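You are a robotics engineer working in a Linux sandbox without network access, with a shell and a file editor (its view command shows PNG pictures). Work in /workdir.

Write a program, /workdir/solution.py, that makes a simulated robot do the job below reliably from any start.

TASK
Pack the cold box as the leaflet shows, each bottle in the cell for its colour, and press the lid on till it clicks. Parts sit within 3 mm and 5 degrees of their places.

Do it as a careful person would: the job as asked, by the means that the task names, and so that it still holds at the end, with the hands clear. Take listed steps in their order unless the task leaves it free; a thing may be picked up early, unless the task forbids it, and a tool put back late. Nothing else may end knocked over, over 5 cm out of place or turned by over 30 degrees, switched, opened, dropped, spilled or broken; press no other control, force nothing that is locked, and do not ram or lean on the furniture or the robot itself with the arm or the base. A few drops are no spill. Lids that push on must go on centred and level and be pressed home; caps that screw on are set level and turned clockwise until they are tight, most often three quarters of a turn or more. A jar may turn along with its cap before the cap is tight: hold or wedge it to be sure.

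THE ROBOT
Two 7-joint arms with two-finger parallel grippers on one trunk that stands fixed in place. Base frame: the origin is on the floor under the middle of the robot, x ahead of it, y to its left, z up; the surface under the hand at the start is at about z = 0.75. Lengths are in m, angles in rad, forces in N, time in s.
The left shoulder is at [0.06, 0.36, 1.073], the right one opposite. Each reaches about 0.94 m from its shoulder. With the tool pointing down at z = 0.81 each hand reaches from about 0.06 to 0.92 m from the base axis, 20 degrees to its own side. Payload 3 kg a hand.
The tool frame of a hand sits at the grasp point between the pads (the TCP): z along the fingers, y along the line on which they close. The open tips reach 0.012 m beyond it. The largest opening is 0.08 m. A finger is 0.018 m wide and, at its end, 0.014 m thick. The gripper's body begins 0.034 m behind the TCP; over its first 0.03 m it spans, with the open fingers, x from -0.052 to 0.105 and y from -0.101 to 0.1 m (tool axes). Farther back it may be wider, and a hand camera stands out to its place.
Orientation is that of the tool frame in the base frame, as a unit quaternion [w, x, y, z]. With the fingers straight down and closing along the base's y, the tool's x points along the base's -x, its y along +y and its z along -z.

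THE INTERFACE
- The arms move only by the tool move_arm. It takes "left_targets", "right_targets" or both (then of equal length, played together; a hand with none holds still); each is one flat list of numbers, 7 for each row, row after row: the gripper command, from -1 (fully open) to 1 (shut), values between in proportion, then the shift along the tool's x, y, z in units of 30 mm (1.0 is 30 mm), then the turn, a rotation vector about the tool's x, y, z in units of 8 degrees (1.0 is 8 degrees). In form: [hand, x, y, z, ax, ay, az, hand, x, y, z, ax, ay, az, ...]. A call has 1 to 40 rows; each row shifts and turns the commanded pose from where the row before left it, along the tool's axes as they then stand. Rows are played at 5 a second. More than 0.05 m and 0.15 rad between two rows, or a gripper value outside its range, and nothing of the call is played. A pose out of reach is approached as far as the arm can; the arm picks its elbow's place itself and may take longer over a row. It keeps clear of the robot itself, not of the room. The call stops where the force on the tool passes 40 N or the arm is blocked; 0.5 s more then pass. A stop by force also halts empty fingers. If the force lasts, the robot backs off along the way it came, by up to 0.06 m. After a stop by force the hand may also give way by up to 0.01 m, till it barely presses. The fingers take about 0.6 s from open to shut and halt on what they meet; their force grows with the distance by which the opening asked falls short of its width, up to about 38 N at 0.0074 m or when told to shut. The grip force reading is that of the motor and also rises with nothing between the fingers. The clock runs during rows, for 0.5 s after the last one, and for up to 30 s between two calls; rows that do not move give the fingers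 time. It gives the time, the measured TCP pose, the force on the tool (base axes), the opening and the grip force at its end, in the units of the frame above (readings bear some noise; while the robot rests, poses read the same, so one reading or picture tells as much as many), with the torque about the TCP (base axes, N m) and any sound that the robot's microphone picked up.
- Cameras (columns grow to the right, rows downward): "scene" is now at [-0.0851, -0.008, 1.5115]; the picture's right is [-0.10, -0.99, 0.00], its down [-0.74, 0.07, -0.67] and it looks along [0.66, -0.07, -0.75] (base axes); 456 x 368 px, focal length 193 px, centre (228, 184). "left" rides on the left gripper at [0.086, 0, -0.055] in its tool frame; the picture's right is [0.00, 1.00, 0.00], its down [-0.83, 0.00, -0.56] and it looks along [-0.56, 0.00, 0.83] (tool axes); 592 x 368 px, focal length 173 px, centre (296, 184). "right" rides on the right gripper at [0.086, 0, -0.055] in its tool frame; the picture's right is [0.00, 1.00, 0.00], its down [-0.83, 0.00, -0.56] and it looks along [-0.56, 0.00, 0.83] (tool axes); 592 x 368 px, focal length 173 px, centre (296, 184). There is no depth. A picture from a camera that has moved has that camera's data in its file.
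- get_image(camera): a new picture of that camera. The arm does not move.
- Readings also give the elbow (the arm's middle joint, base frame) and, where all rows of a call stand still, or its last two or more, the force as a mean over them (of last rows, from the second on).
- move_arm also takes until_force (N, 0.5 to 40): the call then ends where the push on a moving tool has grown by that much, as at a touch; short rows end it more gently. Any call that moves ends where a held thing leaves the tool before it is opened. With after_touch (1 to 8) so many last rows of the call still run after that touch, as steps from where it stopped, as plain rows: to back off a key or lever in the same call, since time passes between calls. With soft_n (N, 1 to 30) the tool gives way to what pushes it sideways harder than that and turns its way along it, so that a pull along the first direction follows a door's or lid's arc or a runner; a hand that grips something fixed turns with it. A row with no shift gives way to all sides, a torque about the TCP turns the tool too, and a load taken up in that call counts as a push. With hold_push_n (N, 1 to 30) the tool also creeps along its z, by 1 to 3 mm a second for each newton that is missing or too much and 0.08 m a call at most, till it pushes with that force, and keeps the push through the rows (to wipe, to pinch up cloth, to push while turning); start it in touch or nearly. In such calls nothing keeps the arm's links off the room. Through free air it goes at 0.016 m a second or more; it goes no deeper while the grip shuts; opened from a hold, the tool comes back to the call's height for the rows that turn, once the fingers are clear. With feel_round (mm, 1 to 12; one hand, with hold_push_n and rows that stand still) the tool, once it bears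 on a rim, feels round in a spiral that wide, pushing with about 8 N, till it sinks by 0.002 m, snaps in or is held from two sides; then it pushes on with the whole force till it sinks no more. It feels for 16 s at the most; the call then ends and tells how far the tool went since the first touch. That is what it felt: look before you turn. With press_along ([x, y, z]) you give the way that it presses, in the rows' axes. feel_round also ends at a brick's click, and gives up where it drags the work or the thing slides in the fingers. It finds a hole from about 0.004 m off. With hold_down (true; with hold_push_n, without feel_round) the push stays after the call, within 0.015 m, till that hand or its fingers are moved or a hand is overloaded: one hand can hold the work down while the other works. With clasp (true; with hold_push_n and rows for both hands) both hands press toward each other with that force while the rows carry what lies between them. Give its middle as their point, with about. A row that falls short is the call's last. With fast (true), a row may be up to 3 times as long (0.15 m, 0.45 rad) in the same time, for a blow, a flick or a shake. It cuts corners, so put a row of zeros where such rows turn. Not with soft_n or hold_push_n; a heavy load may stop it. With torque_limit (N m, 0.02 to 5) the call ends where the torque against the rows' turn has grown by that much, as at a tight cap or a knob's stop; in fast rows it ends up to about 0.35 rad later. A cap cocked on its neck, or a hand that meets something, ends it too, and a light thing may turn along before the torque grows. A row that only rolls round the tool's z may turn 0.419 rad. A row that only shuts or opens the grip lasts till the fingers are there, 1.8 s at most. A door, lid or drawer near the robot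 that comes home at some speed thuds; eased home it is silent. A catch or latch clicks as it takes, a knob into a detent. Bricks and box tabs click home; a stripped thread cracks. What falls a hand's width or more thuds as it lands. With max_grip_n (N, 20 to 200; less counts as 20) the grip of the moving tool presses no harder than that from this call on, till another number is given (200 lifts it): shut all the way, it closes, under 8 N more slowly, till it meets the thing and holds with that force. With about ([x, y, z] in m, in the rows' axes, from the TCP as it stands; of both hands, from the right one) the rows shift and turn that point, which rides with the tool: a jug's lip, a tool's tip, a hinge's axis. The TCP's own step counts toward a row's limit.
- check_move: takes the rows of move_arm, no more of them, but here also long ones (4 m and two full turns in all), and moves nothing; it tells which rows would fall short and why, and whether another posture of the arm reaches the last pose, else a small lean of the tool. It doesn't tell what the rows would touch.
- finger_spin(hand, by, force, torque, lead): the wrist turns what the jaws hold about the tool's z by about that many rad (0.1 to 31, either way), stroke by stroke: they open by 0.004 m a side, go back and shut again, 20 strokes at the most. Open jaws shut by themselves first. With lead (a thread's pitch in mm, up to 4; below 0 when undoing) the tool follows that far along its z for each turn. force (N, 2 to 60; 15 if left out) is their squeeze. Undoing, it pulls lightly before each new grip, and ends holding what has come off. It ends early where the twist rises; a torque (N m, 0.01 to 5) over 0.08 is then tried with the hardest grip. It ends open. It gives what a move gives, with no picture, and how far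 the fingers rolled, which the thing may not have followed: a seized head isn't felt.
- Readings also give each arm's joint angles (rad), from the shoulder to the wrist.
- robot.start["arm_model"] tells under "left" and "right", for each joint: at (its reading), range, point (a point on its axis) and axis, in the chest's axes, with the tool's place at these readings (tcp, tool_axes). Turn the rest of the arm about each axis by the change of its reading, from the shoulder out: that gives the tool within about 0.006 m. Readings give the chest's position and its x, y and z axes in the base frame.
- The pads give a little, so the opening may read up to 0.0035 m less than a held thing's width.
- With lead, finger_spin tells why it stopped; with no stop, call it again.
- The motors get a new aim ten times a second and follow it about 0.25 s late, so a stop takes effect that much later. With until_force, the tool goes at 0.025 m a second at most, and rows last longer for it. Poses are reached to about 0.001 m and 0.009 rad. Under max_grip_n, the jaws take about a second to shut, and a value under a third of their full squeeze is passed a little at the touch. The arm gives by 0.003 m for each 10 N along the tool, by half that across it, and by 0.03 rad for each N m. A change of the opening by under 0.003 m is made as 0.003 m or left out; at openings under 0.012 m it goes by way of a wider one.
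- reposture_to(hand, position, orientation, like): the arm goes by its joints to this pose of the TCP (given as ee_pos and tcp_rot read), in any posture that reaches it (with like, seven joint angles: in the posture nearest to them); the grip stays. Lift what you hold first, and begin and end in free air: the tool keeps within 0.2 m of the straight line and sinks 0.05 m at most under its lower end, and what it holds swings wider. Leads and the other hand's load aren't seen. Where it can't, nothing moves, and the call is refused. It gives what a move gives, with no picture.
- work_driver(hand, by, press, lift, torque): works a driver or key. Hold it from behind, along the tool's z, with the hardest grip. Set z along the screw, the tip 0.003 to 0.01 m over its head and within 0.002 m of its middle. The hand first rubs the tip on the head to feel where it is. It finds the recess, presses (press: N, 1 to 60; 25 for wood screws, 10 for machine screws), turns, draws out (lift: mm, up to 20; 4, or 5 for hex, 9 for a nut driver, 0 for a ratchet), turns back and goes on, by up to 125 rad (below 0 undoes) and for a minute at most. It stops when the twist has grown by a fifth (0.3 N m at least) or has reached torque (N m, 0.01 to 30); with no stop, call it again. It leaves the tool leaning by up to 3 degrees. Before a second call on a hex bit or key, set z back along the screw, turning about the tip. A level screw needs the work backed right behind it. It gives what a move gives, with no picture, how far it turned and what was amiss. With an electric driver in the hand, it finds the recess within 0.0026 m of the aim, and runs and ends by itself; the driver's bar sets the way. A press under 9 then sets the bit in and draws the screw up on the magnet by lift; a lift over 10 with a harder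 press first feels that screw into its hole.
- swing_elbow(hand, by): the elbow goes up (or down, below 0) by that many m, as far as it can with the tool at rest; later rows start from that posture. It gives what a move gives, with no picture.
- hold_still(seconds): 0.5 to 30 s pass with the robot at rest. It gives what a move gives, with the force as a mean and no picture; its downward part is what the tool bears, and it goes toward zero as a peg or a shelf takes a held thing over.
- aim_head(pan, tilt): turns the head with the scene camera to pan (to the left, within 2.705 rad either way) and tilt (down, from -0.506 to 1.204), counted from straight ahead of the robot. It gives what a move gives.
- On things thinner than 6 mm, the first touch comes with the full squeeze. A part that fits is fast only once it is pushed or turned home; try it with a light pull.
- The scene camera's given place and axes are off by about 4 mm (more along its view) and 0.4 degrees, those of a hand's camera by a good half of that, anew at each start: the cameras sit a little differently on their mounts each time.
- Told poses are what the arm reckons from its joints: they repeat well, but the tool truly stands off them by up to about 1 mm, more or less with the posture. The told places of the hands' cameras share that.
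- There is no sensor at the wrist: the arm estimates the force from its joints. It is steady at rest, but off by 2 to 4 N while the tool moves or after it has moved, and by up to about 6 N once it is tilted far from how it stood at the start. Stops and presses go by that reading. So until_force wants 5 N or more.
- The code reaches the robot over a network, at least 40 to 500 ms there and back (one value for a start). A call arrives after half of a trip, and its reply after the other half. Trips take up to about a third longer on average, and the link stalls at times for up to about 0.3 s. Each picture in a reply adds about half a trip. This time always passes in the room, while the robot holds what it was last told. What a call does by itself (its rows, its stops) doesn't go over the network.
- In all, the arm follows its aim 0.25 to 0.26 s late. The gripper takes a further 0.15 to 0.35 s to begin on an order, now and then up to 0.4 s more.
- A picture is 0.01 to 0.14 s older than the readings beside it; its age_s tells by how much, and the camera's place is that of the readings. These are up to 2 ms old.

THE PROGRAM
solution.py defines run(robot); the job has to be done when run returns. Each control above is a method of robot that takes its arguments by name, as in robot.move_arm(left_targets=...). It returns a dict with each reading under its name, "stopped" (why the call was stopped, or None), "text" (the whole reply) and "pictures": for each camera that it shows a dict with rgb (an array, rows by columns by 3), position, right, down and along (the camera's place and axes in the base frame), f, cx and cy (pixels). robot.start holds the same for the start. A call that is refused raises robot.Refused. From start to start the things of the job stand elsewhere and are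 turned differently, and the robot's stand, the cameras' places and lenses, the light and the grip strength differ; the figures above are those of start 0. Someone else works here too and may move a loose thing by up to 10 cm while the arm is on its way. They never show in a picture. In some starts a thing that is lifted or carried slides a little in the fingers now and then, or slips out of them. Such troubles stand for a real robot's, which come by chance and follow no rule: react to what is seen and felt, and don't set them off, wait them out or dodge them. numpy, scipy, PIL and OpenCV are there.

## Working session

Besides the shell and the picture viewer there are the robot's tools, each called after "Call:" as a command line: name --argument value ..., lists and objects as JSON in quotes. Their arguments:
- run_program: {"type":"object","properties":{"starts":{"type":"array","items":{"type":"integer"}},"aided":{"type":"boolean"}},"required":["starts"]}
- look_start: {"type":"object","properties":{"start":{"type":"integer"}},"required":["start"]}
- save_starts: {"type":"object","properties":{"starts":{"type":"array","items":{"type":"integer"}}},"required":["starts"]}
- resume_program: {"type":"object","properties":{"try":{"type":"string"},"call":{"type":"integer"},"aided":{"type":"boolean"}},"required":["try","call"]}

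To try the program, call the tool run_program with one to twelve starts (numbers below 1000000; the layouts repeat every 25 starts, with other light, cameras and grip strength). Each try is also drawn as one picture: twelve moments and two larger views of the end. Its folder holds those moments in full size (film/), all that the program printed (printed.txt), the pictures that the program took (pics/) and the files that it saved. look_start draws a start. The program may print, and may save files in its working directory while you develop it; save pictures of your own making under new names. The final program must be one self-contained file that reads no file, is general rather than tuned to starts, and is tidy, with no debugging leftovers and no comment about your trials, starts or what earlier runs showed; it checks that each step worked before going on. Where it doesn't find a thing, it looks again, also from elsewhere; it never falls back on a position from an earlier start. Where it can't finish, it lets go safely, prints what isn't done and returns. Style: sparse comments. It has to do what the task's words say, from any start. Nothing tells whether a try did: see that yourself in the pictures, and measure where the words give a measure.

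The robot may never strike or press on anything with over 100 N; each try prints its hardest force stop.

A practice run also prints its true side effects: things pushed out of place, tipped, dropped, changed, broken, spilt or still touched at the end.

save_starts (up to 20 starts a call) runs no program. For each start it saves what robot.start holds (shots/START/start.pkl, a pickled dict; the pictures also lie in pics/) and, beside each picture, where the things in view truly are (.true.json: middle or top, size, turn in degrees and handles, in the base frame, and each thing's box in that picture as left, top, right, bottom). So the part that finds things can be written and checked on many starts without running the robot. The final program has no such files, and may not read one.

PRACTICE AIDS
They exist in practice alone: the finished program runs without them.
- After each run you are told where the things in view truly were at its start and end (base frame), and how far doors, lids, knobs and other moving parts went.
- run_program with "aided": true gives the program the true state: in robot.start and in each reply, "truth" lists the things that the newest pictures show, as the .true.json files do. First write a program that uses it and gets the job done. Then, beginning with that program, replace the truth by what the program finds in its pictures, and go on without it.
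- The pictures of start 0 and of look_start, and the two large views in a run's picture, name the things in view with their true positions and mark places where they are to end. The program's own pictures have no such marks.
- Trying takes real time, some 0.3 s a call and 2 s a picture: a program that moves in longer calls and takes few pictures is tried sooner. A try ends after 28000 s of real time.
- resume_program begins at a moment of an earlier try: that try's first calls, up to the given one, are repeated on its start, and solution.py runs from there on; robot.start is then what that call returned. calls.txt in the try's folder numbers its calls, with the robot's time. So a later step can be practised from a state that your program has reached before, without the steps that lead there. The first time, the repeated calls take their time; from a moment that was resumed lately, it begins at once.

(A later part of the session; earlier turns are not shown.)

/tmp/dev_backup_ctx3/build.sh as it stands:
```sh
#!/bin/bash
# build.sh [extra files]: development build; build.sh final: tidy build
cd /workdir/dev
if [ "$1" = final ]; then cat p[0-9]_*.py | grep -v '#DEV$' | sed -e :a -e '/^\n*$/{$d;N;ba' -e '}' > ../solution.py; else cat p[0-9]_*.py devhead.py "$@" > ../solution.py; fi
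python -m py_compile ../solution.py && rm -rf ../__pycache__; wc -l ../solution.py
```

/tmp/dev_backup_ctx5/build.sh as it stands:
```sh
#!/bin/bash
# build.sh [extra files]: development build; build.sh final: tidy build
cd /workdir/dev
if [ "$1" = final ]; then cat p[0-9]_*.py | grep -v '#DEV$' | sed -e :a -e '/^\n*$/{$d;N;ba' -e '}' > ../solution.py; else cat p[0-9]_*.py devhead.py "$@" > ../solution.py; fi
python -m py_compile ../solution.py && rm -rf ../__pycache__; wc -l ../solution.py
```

```bash
cd /workdir/dev; cat p8_job.py
```

```text
# ---------------------------------------------------------------- the job

STEPS = ([('long divider', flat(0, 0, FLOOR))]
         + [('short divider', flat(side * SLOT_X, 0, FLOOR, np.pi / 2)) for side in (-1, 1)]
         + [('ice pack', flat(side * POCKET_X, 0, FLOOR, np.pi / 2)) for side in (-1, 1)]
         + [('logger', flat(*HOLE, FLOOR))])
LAST_STEP = ('lid', flat(0, 0, SHOULDER))
TRIES = 10


class Packer(Handler):
    """Takes the leaflet's steps in turn, and tries again where one goes wrong."""

    def __init__(self, robot):
        super().__init__(robot)
        self.to_do = [*STEPS, ('bottles', None), LAST_STEP]

    def easiest(self, things, targets, grips=None):
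        plan = None
        for thing in things if targets else []:
            plan = plan_carry(thing, targets, self.arms, self.things, plan.cost if plan else np.inf, grips) or plan
        return plan

    def stopover(self, things, target, grips=None):
        """A plan that brings one of the things to a free place from which it can go on to the target."""
        plans = []
        for thing in things:
            stops, others = [], self.others(thing)
            for T in self.free_places(thing):
                crowded = any(np.linalg.norm(untwist(inv(S) @ T) * (1, 1, 1, 0, 0, 0.15)) < 0.07 for S, _ in stops)
                if not crowded and len(stops) < (10 if thing.kind == 'bottle' else 40):
                    there = Thing(thing.kind, T)
                    onward = plan_carry(there, [(target, 0)], self.arms, others + [there])
                    detour = np.linalg.norm(T[:3, 3] - thing.at[:3, 3])
                    stops.append((T, onward.cost + 2 * detour if onward else np.inf))
            plans.append(self.easiest([thing], [stop for stop in stops if stop[1] < np.inf], grips))
        return min(filter(None, plans), key=lambda p: p.cost, default=None)

    def bring_within_reach(self, name, target):
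        """Rearranges things until there is a good grip that takes such a part to the target; returns that plan."""
        for _ in range(6):
            things = self.loose(name)
            things = [t for t in things if support(self.board, t.middle()) == FLOOR] or things
            if not things:
                raise Trouble(f'the {name} is not in sight')
            plan = self.easiest(things, [(target, 0)])
            in_holder = plan and name in HOLDER_SIZE and tilt_of(plan.thing.at) < 0.2
            if plan and (plan.cost < 2.5 or plan.thing.restood or in_holder):
                break
            move = self.stopover([t for t in things if not t.restood or not plan], target)
            if plan and not (move and move.cost < plan.cost + 1.5):
                break
            if move is None and name == 'lid':
                self.draw_nearer(things[0])
                continue
            if move is None and name == 'ice pack':
                scoops = (plan_scoop(pack, self.free_places(pack), self.arms, self.things) for pack in things)
                move = next(filter(None, scoops), None)
            if move is None and 'bottle' in name:
                move = self.stopover(things, target, BY_THE_BODY)
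            move = move or self.clear_neighbour(things)
            if move:
                self.restand(move)
            elif not ('bottle' in name and any(map(self.roll_up, things))):
                break
        if plan is None:
            raise Trouble(f'no grip on the {name}')
        return plan

    def restand(self, plan):
        if isinstance(plan, Scoop):
            dev_scoop(plan, self)  #DEV
            self.scoop(plan)
        else:
            dev_plan('STAGE', plan, self)  #DEV
            self.pick(plan)
        self.set_down(plan.arm, plan.target)
        plan.thing.restood = True

    def clear_neighbour(self, things):
        """A plan that takes a bottle away from beside one of the things."""
        def distance(bottle):
            return min(np.linalg.norm(bottle.middle() - thing.middle()) for thing in things)

        for bottle in sorted((b for b in self.loose('bottle') if b not in things and distance(b) < 0.13), key=distance):
            places = [T for T in self.free_places(bottle) if distance(Thing('bottle', T)) > 0.13]
            plan = self.easiest([bottle], [(T, 0) for T in places[:24:3]])
            if plan:
                return plan
        return None

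    def touches(self, arm, spots, heading, leans, room):
        """The tool poses that set the edge of the shut fingertips on one of the spots, each with its cost."""
        poses = [pose(spot, tool_axes(heading, lean)) @ pose((-0.009, 0, -0.012)) for spot in spots for lean in leans]
        return [(cost, T) for T, cost in zip(poses, arm.solve(poses)[1])
                if cost < np.inf and clearance([raised(T, 0.008)], hand_points(0), self.things) > room
                and clearance([T], PALM, self.things) > 0.008]

    def roll_up(self, bottle):
        """Rolls a bottle that lies behind the board up onto it. Tells whether there was a way to try."""
        way = unit(np.cross(bottle.at[:3, 2], UP))
        way *= -np.sign(way @ self.board.at[:3, 1])
        behind = carry(inv(self.board.at), bottle.middle())[1] - BOARD_SPAN[3]
        # The fingertip stays opposite the board's edge, about which the bottle turns.
        arc = np.array([0.0424 * (np.cos(max(a, 0)) * UP - np.sin(a) * way) for a in np.linspace(0.96, -0.6, 36)])

        def touches(arm):
            spot = carry(bottle.at, (0, 0, 0.038)) + arc[0] / 2
            return self.touches(arm, [spot], np.arctan2(-way[1], -way[0]), (0.1, 0.25, 0.4), 0.001)

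        arm = min(self.arms, key=lambda arm: min((cost for cost, _ in touches(arm)), default=np.inf))
        if behind < 0 or abs(bottle.at[2, 2]) > 0.3 or not touches(arm):
            return False
        self.get_ready(arm)
        arm.width = 0
        self.travel(arm, raised(touches(arm)[0][1], HOVER))
        self.refit(bottle, [self.snap(arm)])
        dev('ROLL', arm.side, carry(inv(self.board.at), bottle.middle()) * 1e3, way @ self.board.at[:3, :3], len(touches(arm)))  #DEV
        for _, touch in touches(arm)[:1]:
            arm.move(raised(touch, 0.015))
            arm.feel(descent(arm.aim, 0.015, 0.003) + arm.between(touch, shifted(touch, behind * way), 0.002))
            dev('touch', (arm.at[:3, 3] - touch[:3, 3]) @ self.board.at[:3, :3] * 1e3, arm.force); self.snap(arm)  #DEV
            arm.press(unit(0.7 * way - UP), 7, arc - arc[0])
            dev('drawn', (arm.at[:3, 3] - touch[:3, 3]) @ self.board.at[:3, :3] * 1e3, arm.force); self.snap(arm)  #DEV
            arm.move(raised(arm.aim, 0.05))
        self.look_again(bottle.name, bottle.middle())
        return True

    def draw_nearer(self, lid):
        """Slides a lid that lies out of reach toward the robot, with the fingertips on its top."""
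        arm = min(self.arms, key=lambda a: np.linalg.norm(lid.middle() - a.shoulder))
        self.get_ready(arm)
        arm.width = 0
        self.refit(lid, self.side_view(arm, lid, 0.7))
        spots = carry(lid.at, np.insert(patch(-0.09, 0.09, -0.04, 0.04), 2, LID_BODY, axis=1))
        options = [(cost + 0.01 * awkward, T, slide)
                   for awkward, T in self.touches(arm, spots, arm.bearing(lid.middle()), (0.3, 0.45, 0.6), 0.007)
                   for cost, slide in self.slides(lid, arm, T[:3, 3])]
        if not options:
            raise Trouble('the lid is out of reach')
        _, touch, slide = min(options, key=lambda o: o[0])
        dev('DRAW', carry(inv(lid.at), touch[:3, 3]) * 1e3, np.degrees(np.arccos(-touch[2, 2])), slide @ self.board.at[:3, :3] * 1e3)  #DEV
        self.travel(arm, raised(touch, 0.025))
        arm.play(descent(arm.aim, 0.032, 0.002), until_force=6)
        arm.press(-UP, 9, np.linspace((0, 0, 0), slide, 20))
        dev('drawn', (arm.at[:3, 3] - touch[:3, 3]) * 1e3, arm.force); self.snap(arm)  #DEV
        arm.move(raised(arm.aim, 0.05))
        self.seek_lid()

    def slides(self, lid, arm, spot):
        """The shifts that a finger at this spot can give the lid without tipping it, each with its cost."""
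        around, lever = self.others(lid, self.board), spot - lid.at[:3, 3]
        rim = carry(lid.at, lid.shape.hull[lid.shape.hull[:, 2] == 0])
        for aside in np.radians(np.arange(-75, 76, 15)):
            way = turn([0, 0, arm.bearing(spot) + aside]) @ (-1, 0, 0)
            bearing = (spot + 0.04 * way) * (1, 1, 0) + (0, 0, lid.at[2, 3] + 0.01)
            for length in (0.02, 0.04, 0.06) if gap(bearing[None], [lid]) < 0 else ():
                slide = length * way
                leaves_board = support(self.board, np.array([bearing, lid.at[:3, 3] + 0.04 * way]) + slide).any()
                if leaves_board or gap(rim + slide, around) < 0.012:
                    break
                yield np.linalg.norm(lid.at[:3, 3] + slide - arm.shoulder) + 0.4 * abs(np.cross(lever, way)[2]), slide

    def pack(self, name, cell):
        plan = self.bring_within_reach(name, self.box.at @ cell)
        cell = inv(self.box.at) @ plan.target
        dev_plan('PLAN', plan, self)  #DEV
        if name == 'lid':
            self.get_ready(plan.arm)
            self.refit_box(self.side_view(plan.arm, self.box, 0.7))
        self.pick(plan)
        self.insert(plan, cell)
        for force in (CLICK_FORCE if name == 'lid' else 8, None):
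            proud, seen_at = self.inspect(plan)
            if proud < (0.002 if 'divider' in name or name == 'lid' else 0.006):
                if 'bottle' in name:
                    self.centre(plan, cell)
                plan.thing.packed = True
                return
            if not force or proud > 0.02:
                break
            self.push_down(plan, force)
        plan.thing.at = seen_at
        raise Trouble(f'the {name} stands {1000 * proud:.0f} mm too high')

    def recover(self, name):
        """Frees the hands after a mishap, and looks where things are by now."""
        spot = min(self.arms, key=lambda arm: arm.parked).at[:3, 3]
        for arm in self.arms:
            if arm.load:
                self.free_hand(arm)
        self.look_again(name, spot)

    def look_again(self, name, spot):
        """Looks anew for a part that was last near the spot, and for what it may have knocked."""
        names = [step for step, _ in self.to_do]
        if name in TINTS or 'bottle' in name:
            x, y = np.clip(carry(inv(self.board.at), spot)[:2], (-0.2, -0.15), (0.45, 0.1))
            views = self.look_round([(x, y, 0.28, heading, 0.45) for heading in (0.7, 1.57, 2.5)] + BOTTLE_SIGHTS)
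            for kind in TINTS:
                self.seek_fallen(kind, names.count(kind), views)
            self.seek_bottles([step.split()[0] for step in names if 'bottle' in step], views)
        elif name == 'lid' and not any(lid.at[2, 3] > TABLE + RIB for lid in self.loose('lid')):
            self.seek_lid()

    def work(self):
        cells = self.survey()
        bottles = [(f'{colour} bottle', flat(column * CELL_X, row * CELL_Y, FLOOR)) for column, row, colour in cells]
        self.to_do = [*STEPS, *bottles, LAST_STEP]
        failures = 0
        while self.to_do:
            name, cell = self.to_do[0]
            try:
                if failures:
                    self.recover(name)
                self.pack(name, cell)
                self.to_do, failures = self.to_do[1:], 0
            except Trouble as trouble:
                dev('TROUBLE', trouble)  #DEV
                failures += 1
                if failures == TRIES:
                    raise
                print(f'Trying again: {trouble}.')

    def withdraw(self, arm):
        """Leaves the hand empty and clear of everything."""
        try:
            if arm.load:
                self.free_hand(arm)
            if not arm.parked:
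                self.park(arm)
        except (Trouble, self.robot.Refused):
            if arm.load and arm.feel(descent(arm.aim, 0.3, 0.005)):
                self.let_go(arm, arm.at @ arm.hold)
            arm.move(raised(arm.aim, 0.05), until_force=10)


def run(robot):
    packer = Packer(robot)
    robot.bench = packer  #DEV
    try:
        packer.work()
        print('The box is packed and shut.')
        dev('DONE')  #DEV
    except (Trouble, robot.Refused) as trouble:
        print(f'Stopped: {trouble}. Not done: {", ".join(name for name, _ in packer.to_do)}.')
        dev('FAILED', trouble)  #DEV
    for arm in sorted(packer.arms, key=lambda arm: arm.load is None):
        packer.withdraw(arm)
```

```bash
cd /workdir/dev; mkdir -p ../keep/v064; cp p*.py ../keep/v064/; ./build.sh final; awk 'length>120' ../solution.py | wc -l; python -m pyflakes ../solution.py 2>&1 | head; cat slip.py x_off.py; cat p7_hand.py
```

```text
2271 ../solution.py
0
python3.13: No module named pyflakes

# ---- development only: made-up slips
import random as _rnd
_S = dict(load=None, left=None, rng=None, counts={})
_ga = Rec.__getattr__
def _slipping(s, k):
    g = _ga(s, k)
    if k != 'move_arm': return g
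    def h(**kw):
        if _S['rng'] is None: _S['rng'] = _rnd.Random(str(s.start['left_ee_pos']) + str(s.start['pictures']['scene']['f']) + SEED)
        side = 'left' if 'left_targets' in kw else 'right'
        arm = [a for a in s.bench.arms if a.side == side][0]; rows = kw[side + '_targets']; n = len(rows) // 7
        if arm.load is None: _S['load'] = None
        elif arm.load is not _S['load']:
            _S['load'] = arm.load; key = (arm.load.kind, len(s.bench.to_do)); r = _S['rng']
            _S['left'] = r.choice([2, 3, 4, 5, 6, 7, 8, 9, 10, 12, 14, 17]) if r.random() < ODDS.get(arm.load.kind, 0) and _S['counts'].get(key, 0) < 1 else None
            if _S['left']: _S['counts'][key] = 1
        if arm.load is None or not _S['left'] or len(kw) > 1: return g(**kw)
        if _S['left'] > n: _S['left'] -= n; return g(**kw)
        m, _S['left'] = _S['left'], None
        rows = (rows + [1.0] + [0.0] * 6 + [1.0] + [0.0] * 6 + [1.0] + [0.0] * 6)[:7 * (m + 2)]
        for j in range(m - 1, m + 2): rows[7 * j] = 1 - 2 * (arm.grips.width + 0.005) / WIDE
        g(**{side + '_targets': rows[:280]})
        out = g(**{side + '_targets': ([1.0] + [0.0] * 6) * 4})
        out['stopped'] = 'made-up: the held thing left the tool'; dev('STOP row %d' % m, out['stopped'])
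        return out
    return h
Rec.__getattr__ = _slipping
ODDS = {'bottle': 0.6, 'ice pack': 0.3, 'lid': 0.5}
SEED = 'a'
# every bottle is first let go off its place, to exercise the centring
_insert = Handler.insert
_rng = np.random.default_rng(int(_tm.time()))
def _insert2(self, plan, cell):
    if plan.thing.kind != 'bottle': return _insert(self, plan, cell)
    a = _rng.uniform(0, 6.28); d = (inv(cell) @ pose(cell[:3, 3] + (np.cos(a) * (.0028 if abs(cell[0, 3]) > .01 else .0012), np.sin(a) * .0026, 0)))[:3, 3]
    _insert(self, plan, cell @ pose(d)); plan.thing.at = self.box.at @ cell
Handler.insert = _insert2
# ---------------------------------------------------------------- handling

class Fitting:
    """How a part goes in: the heights over its place where it gets tight, how far to sway it there
    (along, across and round), the height under which it can't fall over any more, and its angle at the rim."""

    def __init__(self, spots, sway, guided, askew=0):
        self.spots, self.sway, self.guided, self.askew = spots, np.array(sway), guided, askew


FITTINGS = {'long divider': Fitting((0.044, 0.0385), (0.0013, 0.0012, 0.02), 0.037),
            'short divider': Fitting((0.068, 0.055, 0.028), (0.0013, 0.0007, 0), 0.023, askew=0.36),
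            'ice pack': Fitting((0.067, 0.043), (0.0012, 0.0012, 0), 0.02),
            'logger': Fitting((0.044,), (0.0012, 0.0012, 0), 0.02),
            'bottle': Fitting((0.066,), (0.0012, 0.0012, 0), 0.015),
            'lid': Fitting((0.018, 0.010), (0.002, 0.002, 0), 0.0065)}
CLICK_FORCE = 35
CENTRED = (0.0017, 0.0017, 0.002, 0.0022, 0.0025)  # how far off its place a bottle may be left, try by try
OVER_CAPS = 0.058  # the height over its seat at which the lid clears the packed bottles


def descent(T, depth, step):
    return [raised(T, -d) for d in np.linspace(0, depth, int(np.ceil(depth / step)) + 1)[1:]]


def threading(start, end, spots, sway, gently=0.008):
    """Legs of offsets (x, y, z, yaw) that lead a part down to its place, swaying it at the tight spots."""
    def straight(high, low, step):
        return [(0, 0, h, 0) for h in np.linspace(high, low, int(np.ceil(max(0, high - low) / step)) + 1)[1:]]

    legs = []
    for spot in (s for s in spots if start > s > end):
        depths = np.linspace(-0.0008, 0.005, 31)
        sizes = np.interp(depths, (0, 0.0012, 0.004, 0.005), (0, 1, 1, 0))[:, None]
        waves = sizes * sway * np.sin(2 * np.pi * np.arange(len(depths))[:, None] / (13, 7.5, 10))
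        legs += [straight(start, spot + 0.001, 0.003), list(np.insert(waves, 2, spot - depths, axis=1))]
        start = spot - depths[-1]
    slow = min(start, end + gently)
    return legs + [straight(start, slow, 0.004) + straight(slow, end, 0.0016)]


def tight_spots(stuck, known):
    """Where to sway a part that has stuck at some height."""
    return (stuck + 0.001, *(spot for spot in known if spot < stuck - 0.005))


def slewing(start, rim, angle):
    """Offsets that lead a card past the rim at an angle, where it has room to spare, and straighten it inside."""
    heights = np.interp(range(1, 21), (3, 8, 20), (start, rim - 0.004, rim - 0.0085))
    yaws = np.interp(range(1, 21), (0, 3, 8, 20), (0, angle, angle, 0))
    return [(0, 0, height, yaw) for height, yaw in zip(heights, yaws)]


def clearly_better(fit, than):
    return fit.merit > than.merit + 0.08 * than.count + 3


def is_squashed(arm):
    """The foam lid gives in the fingers, and can't be measured till it has its shape again."""
    return arm.load.kind == 'lid' and arm.opening < arm.grips.width - 0.002


class Handler(Bench):
    """Picks things up, carries them and puts them down."""

    def side_view(self, arm, thing, slant):
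        headings = yaw_of(thing.at) + np.array([0.5, -0.5]) * np.pi
        heading = headings[np.cos(headings - arm.bearing(thing.middle())).argmax()]
        return self.look(arm, thing.middle(), 0.17 if 'divider' in thing.kind else 0.22, heading, slant)

    def refit(self, thing, views):
        """Measures a resting thing anew; it has to be about where it was thought to be."""
        others = self.others(thing)
        if thing.kind == 'bottle':
            fit, far = (fit_bottle(thing.at, self.board, views, others, spread) for spread in (0.002, 0.008))
        else:
            spread = ((0.003, 0.003, 0.001, 0.01, 0.01, 0.02) if thing.kind == 'lid'
                      else (0.002, 0.0015, 0.0007, 0.02, 0.01, 0.012))
            fit, far = (Fit(thing.shape, thing.at, k * np.array(spread), views, others) for k in (1, 4))
        dev('refit', thing.name, np.array(fit.matches) * 100, fit.count, fit.moved * 1e3, fit.merit, far.merit, shows_colour(views[-1], thing, fit.at, others))  #DEV
        fit = far if clearly_better(far, fit) else fit
        if fit.matches[-1] < 0.55 or shows_colour(views[-1], thing, fit.at, others) < 0.4:
            raise Trouble(f'the {thing.name} is not where it was')
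        thing.at = fit.at

    def reach_down(self, arm, grasp):
        """Lowers the open hand to the grasp, or backs off if something is in the way. Tells whether it got there."""
        arm.move(raised(grasp, HOVER - 0.008))
        arm.feel(descent(arm.aim, HOVER - 0.008, 0.005), 2)
        if arm.reply['stopped'] or arm.short_of(grasp, 0.002): dev('DESC', untwist(inv(grasp) @ arm.at) * 1e3, arm.force, arm.reply['stopped']); self.snap(arm)  #DEV
        if arm.short_of(grasp, 0.005):
            arm.move(raised(arm.at, HOVER))
            return False
        return True

    def take_hold(self, plan):
        arm, thing = plan.arm, plan.thing
        arm.jaws(0)
        local = inv(thing.at) @ arm.at
        pitch = np.arctan2(local[0, 2], -local[2, 2])
        arm.hold = arm.first_hold = inv(pose(local[:3, 3] * (1, 0, 1), tool_axes(0, pitch)))
        dev('shut', arm.opening * 1e3, arm.reply[arm.side + '_finger_force'], local[:3, 3] * 1e3)  #DEV
        arm.load, arm.grips, arm.origin = thing, plan.grips, thing.at

    def pick(self, plan):
        arm, thing, grips = plan.arm, plan.thing, plan.grips
        self.get_ready(arm)
        if arm.is_contorted():
            self.park(arm)
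        arm.width = grips.width + 2 * grips.gape
        loaded = np.vstack([hand_points(grips.width), carry(inv(plan.style), thing.shape.hull)])
        take, put = plan.grasp(), plan.target @ plan.style
        if not find_route(arm, raised(take, 0.05), raised(put, 0.085), loaded, self.others(thing)):
            arm.shunned += [take, put]
            raise Trouble(f'no free way for the {thing.name}')
        views = [] if isinstance(thing.shape, Round) else self.side_view(arm, thing, 0.7)
        for _ in range(2):
            before = plan.grasp()
            self.travel(arm, raised(before, HOVER))
            self.refit(thing, views + [self.snap(arm)])
            plan.face(before)
            grasp = plan.grasp()
            if np.linalg.norm(grasp[:3, 3] - before[:3, 3]) < 0.01:
                break
        grasp = roomiest(grasp, hand_points(arm.width), self.things)
        if clearance([grasp], hand_points(arm.width), self.things) < -0.001:
            arm.shunned.append(grasp)
            raise Trouble(f'no room for the fingers at the {thing.name}')
        if not self.reach_down(arm, grasp):
            arm.shunned.append(grasp)
            raise Trouble(f'the fingers did not get down to the {thing.name}')
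        thing.at = thing.at @ plan.spin
        self.take_hold(plan)
        if not grips.holds(arm.opening):
            raise Trouble(f'the fingers missed the {thing.name}')
        stopped = arm.play([raised(arm.aim, h) for h in (0.005, 0.015, 0.03, 0.05)])
        if stopped or not grips.holds(arm.opening):
            raise Trouble(f'the {thing.name} did not come up')

    def scoop(self, plan):
        """Takes up a fallen ice pack."""
        arm, pack = plan.arm, plan.thing
        self.get_ready(arm)
        arm.width = plan.width
        views = self.side_view(arm, pack, 0.7)
        self.travel(arm, plan.approach()[0])
        self.refit(pack, views + [self.snap(arm)])
        way = plan.approach()
        arm.move(way[0])
        arm.feel(way, 2)
        dev('under', untwist(inv(way[-1]) @ arm.at) * 1e3, arm.force); self.snap(arm); dev_pack(self)  #DEV
        if arm.short_of(way[-1], 0.004):
            arm.shunned.append(way[-1])
            arm.move(way[0])
            raise Trouble('the fingers did not get round the edge of the ice pack')
        arm.jaws(0)
        dev('shut', arm.opening * 1e3, arm.force); self.snap(arm); dev_pack(self)  #DEV
        arm.load, arm.grips, arm.origin = pack, plan.grips, plan.target
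        arm.hold = arm.first_hold = inv(plan.style)
        stopped = arm.move(raised(arm.aim, 0.03 + 0.06 * plan.attack), step=0.004)
        dev('up', arm.opening * 1e3, arm.force); self.snap(arm); dev_pack(self)  #DEV
        if stopped or not plan.grips.holds(arm.opening):
            raise Trouble('the ice pack did not come up')

    def gauge(self, arm):
        """Measures how the load sits in the fingers. Returns the view."""
        thing, grips = arm.load, arm.grips
        if not grips.holds(arm.opening):
            raise Trouble(f'the {thing.name} has left the fingers')
        view = self.snap(arm)
        if is_squashed(arm):
            return view
        fit, far = (Fit(thing.shape, view.tool @ arm.first_hold, (shift, 0.0007, shift, 0.005, pitch, 0.005),
                        [view], self.others(thing), jitter=0, pivot=inv(arm.first_hold)[:3, 3])
                    for shift, pitch in (grips.settling, (0.004, 0.08) if any(grips.settling) else (0, 0)))
        dev('gauge', fit.match, fit.count, fit.moved * 1e3, fit.merit, 'far', far.merit, far.moved * 1e3, arm.opening * 1e3)  #DEV
        if clearly_better(far, fit) and far.match > 0.5:
            fit, arm.first_hold = far, inv(view.tool) @ far.at
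        arm.hold = inv(view.tool) @ fit.at if fit.match > 0.5 else arm.first_hold
        thing.at = view.tool @ arm.hold
        return view

    def refit_box(self, views):
        """Measures the box as this posture of the arm sees it."""
        spread = (0.0015, 0.0015, 0.001, 0.003, 0.003, 0.005)
        fit = Fit(self.box.shape, self.board.at, spread, views, self.others(self.box), jitter=0)
        if fit.match > 0.5 and fit.count > 80:
            self.box.at = fit.at

    def let_go(self, arm, at, room=LET_GO):
        thing = arm.load
        arm.jaws(max(0.012, arm.grips.width + 2 * room))
        arm.load, thing.at = None, at
        arm.play([raised(arm.aim, h) for h in (0.006, 0.015, 0.03, HOVER)])

    def free_places(self, thing):
        """Places on the board where the thing may be stood, the near and roomy ones first."""
        yaws = [0] if thing.kind == 'bottle' else np.arange(12) * np.pi / 12
        around = self.others(thing, self.board)
        if thing.kind in HOLDER_SIZE:
            holders = [self.place_of(x, y, 0, yaw) for kind, x, y, yaw in HOLDERS if kind == thing.kind]
            return [T for T in holders if gap(carry(T, thing.shape.hull), around) > 0.002]
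        places, corners = [], thing.shape.hull.max(0) * [(1, 1, 0), (1, -1, 0), (-1, 1, 0), (-1, -1, 0)]
        for (x, y), yaw in itertools.product(patch(-0.35, 0.35, -0.16, 0.05, 0.035), yaws):
            T = self.place_of(x, y, 0, yaw)
            points = carry(T, thing.shape.hull)
            foot = points[points[:, 2] < T[2, 3] + 0.001]
            room = min(gap(points, around), 4 * gap(foot + 0.012 * UP, [self.board]) - 0.005)
            if room > 0.012 and np.sum(support(self.board, carry(T, corners)) == 0) > 1:
                places.append((np.linalg.norm(T[:3, 3] - thing.at[:3, 3]) - 20 * min(room, 0.035), T))
        return [T for _, T in sorted(places, key=lambda p: p[0])]

    def resting_place(self, arm):
        """Where the load can be put by: a bottle on a free place, anything else where it came from."""
        if arm.load.kind == 'bottle':
            others, points = self.others(arm.load), hand_points(WIDE)
            for spot in self.free_places(arm.load)[:20]:
                places = spot @ np.array(arm.grips.spins)
                costs = arm.effort(places @ inv(arm.hold))
                for k in np.argsort(costs)[:np.isfinite(costs).sum()]:
                    tool = places[k] @ inv(arm.hold)
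                    if clearance([tool], points, others) > 0.004 and self.route(arm, raised(tool, 0.04)):
                        return places[k]
        return arm.origin

    def set_down(self, arm, place):
        """Lowers the load onto a place or into a holder till it touches, and lets go."""
        kind, top = arm.load.kind, 0.03
        spots = rims = HOLDER_SIZE[kind][2:] if kind in HOLDER_SIZE else ()
        self.travel(arm, raised(place, 0.04) @ inv(arm.hold))
        for attempt, sway in enumerate((0.0012, -0.0024, 0.004) if rims else (0, 0)):
            self.gauge(arm)
            tool = place @ inv(arm.hold)
            arm.move(raised(tool, top))
            for leg in threading(top, -0.008, spots, np.array([sway, sway, 0]), gently=0.016):
                if arm.feel([shifted(tool, step[:3]) for step in leg], (5 if 'divider' in kind else 2) * attempt):
                    break
            height = arm.at[2, 3] - tool[2, 3]
            dev('set', height * 1e3, arm.force)  #DEV
            if height < (0.02 if kind == 'lid' else 0.009):
                return self.let_go(arm, place, 0.006)
            top, spots = max(top, height + 0.01), rims and tight_spots(height, rims)
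            arm.move(raised(tool, top))
        raise Trouble(f'something is in the way of the {arm.load.name}')

    def free_hand(self, arm):
        """After a mishap: puts the load back where it came from, or opens the empty fingers."""
        arm.rest()
        if arm.grips.holds(arm.opening):
            self.snap(arm); dev_tru(self, arm.load, inv(self.box.at) @ arm.at @ arm.hold)  #DEV
            self.set_down(arm, self.resting_place(arm))
        else:
            arm.move(raised(arm.aim, 0.02), until_force=10)
            self.let_go(arm, arm.origin, arm.grips.gape)

    def insert(self, plan, cell):
        """Puts the load into its cell, given in the box frame."""
        arm, thing, fitting = plan.arm, plan.thing, FITTINGS[plan.thing.kind]
        is_lid, aside = thing.kind == 'lid', 0.0
        if 'divider' in thing.kind:  # one that had hung by an end is aimed away from that end
            aside = np.clip(0.01 * (inv(self.box.at @ cell) @ arm.origin)[0, 2], -0.001, 0.001)

        def tool(x, y, height, yaw=0.0):
            return self.box.at @ cell @ flat(x + aside, y, height, yaw) @ inv(arm.hold)

        def measure():
            view = self.gauge(arm)
            if not is_lid:
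                self.refit_box([view])

        def offset():
            return inv(self.box.at @ cell) @ arm.at @ arm.hold

        top, end = fitting.spots[0] + 0.006, plan.drop or -0.002
        spots = () if thing.kind == 'bottle' else fitting.spots
        self.travel(arm, tool(0, 0, OVER_CAPS if is_lid else top + 0.008))
        for height in np.arange(OVER_CAPS, top, -0.004)[1:]:
            if is_squashed(arm):
                arm.move(tool(0, 0, height))
        measure()
        for attempt, wider in enumerate((1, -1.3, 1.8, -2.4, 3, -1)):
            arm.move(tool(0, 0, top))
            measure()
            dev_tru(self, thing, cell)  #DEV
            arm.move(tool(0, 0, top))
            sway = (np.sign(wider) if is_lid else wider) * fitting.sway
            legs = threading(top, end, spots, sway)
            if fitting.askew and top > fitting.spots[0]:
                angle = min((fitting.askew, -fitting.askew), key=lambda yaw: arm.solve([tool(0, 0, top, yaw)])[1][0])
                entry = slewing(top, fitting.spots[0], angle)
                legs = [entry, *threading(entry[-1][2], end, spots, sway)]
            for leg in legs:
                if arm.feel([tool(*step) for step in leg], attempt // 2):
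                    break
            if not plan.grips.holds(arm.opening):
                break
            height = offset()[2, 3]
            dev('down', offset()[:3, 3] * 1e3, arm.force, arm.reply['stopped'] is not None)  #DEV
            if is_lid:
                self.gauge(arm)
                slope = offset()[2, 0]
                dev('slope', slope * 1e3, offset()[:3, 3] * 1e3); dev_tru(self, thing, cell)  #DEV
                if height < fitting.guided and abs(slope) < 0.012 and self.press_home(arm):
                    break
                aside += 0.002 * np.clip(slope / 0.012, -1, 1)
            elif height < (fitting.guided if attempt > 1 or 'divider' in thing.kind else plan.drop + 0.004):
                break
            else:
                self.snap(arm); dev_tru(self, thing, cell)  #DEV
                top, spots = height + 0.006, tight_spots(height, fitting.spots)
        else:
            arm.move(tool(0, 0, OVER_CAPS if is_lid else fitting.spots[0] + 0.02))
            raise Trouble(f'the {thing.name} does not go in')
        self.let_go(arm, self.box.at @ cell)

    def press_home(self, arm):
        """Presses down firmly, and tells whether it clicked."""
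        arm.heard = ''
        arm.play(descent(arm.aim, 0.03, 0.001), until_force=CLICK_FORCE)
        dev('press', arm.force, arm.heard)  #DEV
        return 'snap' in arm.heard or 'click' in arm.heard

    def inspect(self, plan):
        """How far the highest end of a part that was put in stands over its place."""
        arm, thing = plan.arm, plan.thing
        views = [self.snap(arm)]
        if 'divider' in thing.kind or thing.kind == 'lid':
            views += self.side_view(arm, thing, 0.5 if 'divider' in thing.kind else 1.0)
        fit = Fit(thing.shape, thing.at, (0.001, 0.001, 0.008, 0.02, 0.04, 0.01), views, self.others(thing))
        if 'divider' in thing.kind and fit.match < 0.8:
            hung = [thing.at @ pose((0, 0, 0.022), turn([0, slope, 0])) for slope in (0, 0.28, -0.28)]
            other = best_fit(thing.shape, hung, (0.003, 0.002, 0.004, 0.04, 0.03, 0.015), views, self.others(thing))
            dev('hung', other.match, other.merit, fit.merit)  #DEV
            fit = other if clearly_better(other, fit) and other.match > fit.match else fit
        dev('check', thing.name, fit.match, fit.count, fit.moved * 1e3, fit.doubt * 1e3, shows_colour(views[0], thing, fit.at, self.others(thing))); dev_tru(self, thing, inv(self.box.at) @ thing.at)  #DEV
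        if fit.match < 0.4:
            raise Trouble(f'the {thing.name} is not seen in its place')
        ends = np.array([(s * thing.shape.hull[:, 0].max(), 0, 0) for s in (1, -1)])
        doubt = np.hypot(fit.doubt[2], ends[0, 0] * fit.doubt[4])
        return carry(inv(thing.at) @ fit.at, ends)[:, 2].max() - 2 * doubt, fit.at

    def centre(self, plan, cell):
        """Takes a bottle that was put in by its cap again and shifts it, while it stands off its place."""
        arm, bottle = plan.arm, plan.thing
        for slack in CENTRED:
            view = self.snap(arm)
            self.refit_box([view])
            place = self.box.at @ cell
            fit = Fit(bottle.shape, place, (0.003, 0.003, 0.0003, 0.002, 0.002, 0), [view], self.others(bottle), 0)
            x, y, _ = carry(inv(place) @ fit.at, bottle.shape.middle)
            dev('centre', fit.match, np.array([x, y]) * 1e3); dev_tru(self, bottle, cell)  #DEV
            bottle.at = place @ flat(x, y)
            if np.hypot(x, y) < slack:
                return
            grasp = raised(bottle.at, plan.drop) @ plan.style
            if not self.reach_down(arm, roomiest(grasp, hand_points(arm.width), self.things)):
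                break
            self.take_hold(plan)
            tool = place @ inv(arm.hold)
            arm.feel([raised(arm.aim, 0.003), *descent(raised(tool, 0.004), 0.005, 0.001)])
            dev('shifted', (inv(place) @ arm.at @ arm.hold)[:3, 3] * 1e3, arm.force, arm.reply['stopped'] is not None)  #DEV
            self.let_go(arm, place)
        print(f'The {bottle.name} may stand off the middle of its cell.')

    def push_down(self, plan, force):
        """Presses on a part in its place with shut fingertips."""
        arm, thing = plan.arm, plan.thing
        tips = pose((plan.style[0, 3], 0.006, thing.shape.height + 0.012), plan.style[:3, :3])
        arm.width = 0
        self.travel(arm, raised(thing.at @ tips, 0.04))
        arm.play(descent(arm.aim, 0.044 + 0.0004 * force, 0.0015), until_force=force)
        arm.move(raised(arm.at, 0.04))
```

Call:
run_program --starts '[153,154,155,156]'

```text
start 153: the program ran to its end; ended at 614 s after 329 calls; force stops 1, the hardest at 41 N; side effects: none; picture: runs/064_start153/film.png
truly, at the start (base frame, m): long divider middle [0.672, 0.148, 0.787], turned -135.0 degrees; short divider middle [0.679, 0.233, 0.787], turned -135.0 degrees; short divider middle [0.587, 0.141, 0.787], turned -135.0 degrees; ice pack middle [0.469, -0.023, 0.802], turned -135.0 degrees; ice pack middle [0.412, -0.08, 0.802], turned -135.0 degrees; pink yoghurt bottle middle [0.638, -0.248, 0.795], turned -43.0 degrees; yellow yoghurt bottle middle [0.408, -0.178, 0.805], turned -59.0 degrees; green yoghurt bottle middle [0.571, -0.076, 0.805], turned -135.0 degrees; yellow yoghurt bottle middle [0.636, -0.142, 0.805], turned -9.0 degrees; green yoghurt bottle middle [0.432, -0.332, 0.796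], turned 59.0 degrees; pink yoghurt bottle middle [0.348, -0.116, 0.805], turned -117.0 degrees; temperature logger middle [0.54, 0.033, 0.803], turned -135.0 degrees; cold box lid middle [0.937, 0.337, 0.795], turned 32.0 degrees; cold box leaflet middle [0.659, -0.373, 0.883], turned -135.0 degrees; cold box middle [0.739, 0.039, 0.801], turned -135.0 degrees
truly, at the end (base frame, m): cold box lid middle [0.74, 0.039, 0.869], turned 45.0 degrees; cold box leaflet middle [0.659, -0.373, 0.883], turned -135.0 degrees
The box is packed and shut.

start 154: the program ran to its end; ended at 671 s after 330 calls; force stops 0; side effects: none; picture: runs/064_start154/film.png
truly, at the start (base frame, m): long divider middle [0.371, 0.53, 0.787], turned -90.0 degrees; short divider middle [0.315, 0.595, 0.787], turned -90.0 degrees; short divider middle [0.315, 0.465, 0.787], turned -90.0 degrees; ice pack middle [0.348, 0.265, 0.802], turned -90.0 degrees; ice pack middle [0.348, 0.185, 0.802], turned -90.0 degrees; pink yoghurt bottle middle [0.569, 0.236, 0.805], turned 55.0 degrees; yellow yoghurt bottle middle [0.455, 0.043, 0.771], turned 178.0 degrees; green yoghurt bottle middle [0.397, 0.047, 0.771], turned 2.0 degrees; yellow yoghurt bottle middle [0.536, 0.3, 0.805], turned -90.0 degrees; green yoghurt bottle middle [0.544, 0.041, 0.771], turned -1.0 degrees; pink yoghurt bottle middle [0.289, 0.125, 0.805], turned 95.0 degrees; temperature logger middle [0.358, 0.355, 0.803], turned -90.0 degrees; cold box lid middle [0.447, 0.816, 0.795], turned 171.0 degrees; cold box middle [0.495, 0.5, 0.801], turned -90.0 degrees; packing board middle [0.433, 0.5, 0.767], turned -90.0 degrees; cold box leaflet middle [0.73, 0.152, 0.883], turned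 -90.0 degrees
truly, at the end (base frame, m): cold box lid middle [0.496, 0.5, 0.869], turned -90.0 degrees; cold box middle [0.496, 0.5, 0.801], turned -90.0 degrees; packing board middle [0.433, 0.5, 0.767], turned -90.0 degrees; woven sack middle [0.792, 0.605, 1.122]
The box is packed and shut.

start 155: the program ran to its end; ended at 924 s after 440 calls; force stops 0; side effects: none; picture: runs/064_start155/film.png
truly, at the start (base frame, m): long divider middle [0.672, 0.219, 0.787], turned -135.0 degrees; short divider middle [0.679, 0.304, 0.787], turned -135.0 degrees; short divider middle [0.587, 0.212, 0.787], turned -135.0 degrees; ice pack middle [0.469, 0.047, 0.802], turned -135.0 degrees; ice pack middle [0.412, -0.009, 0.802], turned -135.0 degrees; pink yoghurt bottle middle [0.573, -0.114, 0.805], turned -135.0 degrees; yellow yoghurt bottle middle [0.449, -0.148, 0.805], turned -171.0 degrees; green yoghurt bottle middle [0.491, 0.151, 0.805], turned 46.0 degrees; yellow yoghurt bottle middle [0.668, -0.153, 0.796], turned -128.0 degrees; green yoghurt bottle middle [0.495, -0.243, 0.796], turned -128.0 degrees; pink yoghurt bottle middle [0.518, -0.059, 0.805], turned -135.0 degrees; temperature logger middle [0.539, 0.104, 0.803], turned -135.0 degrees; cold box lid middle [0.96, 0.338, 0.795], turned -123.0 degrees; cold box leaflet middle [0.659, -0.303, 0.883], turned -135.0 degrees; packing board middle [0.695, 0.154, 0.767], turned -135.0 degrees; cold box middle [0.739, 0.11, 0.801], turned -135.0 degrees
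truly, at the end (base frame, m): cold box lid middle [0.739, 0.109, 0.869], turned 45.0 degrees
Trying again: the pink bottle did not come up.
Trying again: the pink bottle did not come up.
The box is packed and shut.

start 156: the program ran to its end; ended at 924 s after 398 calls; force stops 0; side effects: none; picture: runs/064_start156/film.png
truly, at the start (base frame, m): long divider middle [0.708, 0.042, 0.787], turned -135.0 degrees; short divider middle [0.714, 0.127, 0.787], turned -135.0 degrees; short divider middle [0.622, 0.035, 0.787], turned -135.0 degrees; ice pack middle [0.504, -0.129, 0.802], turned -135.0 degrees; ice pack middle [0.448, -0.186, 0.802], turned -135.0 degrees; pink yoghurt bottle middle [0.609, -0.291, 0.805], turned -135.0 degrees; yellow yoghurt bottle middle [0.457, -0.286, 0.805], turned 127.0 degrees; green yoghurt bottle middle [0.614, -0.16, 0.805], turned 169.0 degrees; yellow yoghurt bottle middle [0.662, -0.238, 0.805], turned -135.0 degrees; green yoghurt bottle middle [0.707, -0.337, 0.793], turned -133.0 degrees; pink yoghurt bottle middle [0.559, -0.244, 0.805], turned -17.0 degrees; temperature logger middle [0.575, -0.073, 0.803], turned -135.0 degrees; cold box lid middle [0.921, 0.168, 0.795], turned -45.0 degrees; cold box leaflet middle [0.702, -0.494, 0.883], turned -135.0 degrees; cold box middle [0.774, -0.067, 0.801], turned -135.0 degrees; packing board middle [0.73, -0.023, 0.767], turned -135.0 degrees
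truly, at the end (base frame, m): long divider middle [0.774, -0.066, 0.803], turned -135.0 degrees; short divider middle [0.757, -0.083, 0.803], turned 135.0 degrees; short divider middle [0.792, -0.048, 0.803], turned 135.0 degrees; ice pack middle [0.85, 0.01, 0.818], turned 45.0 degrees; ice pack middle [0.699, -0.141, 0.818], turned -135.0 degrees; pink yoghurt bottle middle [0.829, -0.048, 0.821], turned 150.0 degrees; yellow yoghurt bottle middle [0.791, -0.011, 0.821], turned 157.0 degrees; green yoghurt bottle middle [0.758, -0.12, 0.821], turned 169.0 degrees; yellow yoghurt bottle middle [0.792, -0.084, 0.821], turned -135.0 degrees; green yoghurt bottle middle [0.627, -0.372, 0.774], turned -120.0 degrees; pink yoghurt bottle middle [0.559, -0.244, 0.805], turned -17.0 degrees; temperature logger middle [0.695, -0.107, 0.819], turned -120.0 degrees; cold box lid middle [0.921, 0.168, 0.795], turned -45.0 degrees; cold box leaflet middle [0.702, -0.495, 0.883], turned -136.0 degrees
Trying again: the ice pack did not come up.
Trying again: the right hand did not get through (stopped in row 12 (right hand): the held thing left the tool; the commanded pose is now the measured one).
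Trying again: no grip on the green bottle.
Trying again: no grip on the green bottle.
Trying again: no grip on the green bottle.
Trying again: no grip on the green bottle.
Trying again: no grip on the green bottle.
Trying again: no grip on the green bottle.
Trying again: no grip on the green bottle.
Trying again: no grip on the green bottle.
Stopped: no grip on the green bottle. Not done: green bottle, pink bottle, lid.
```

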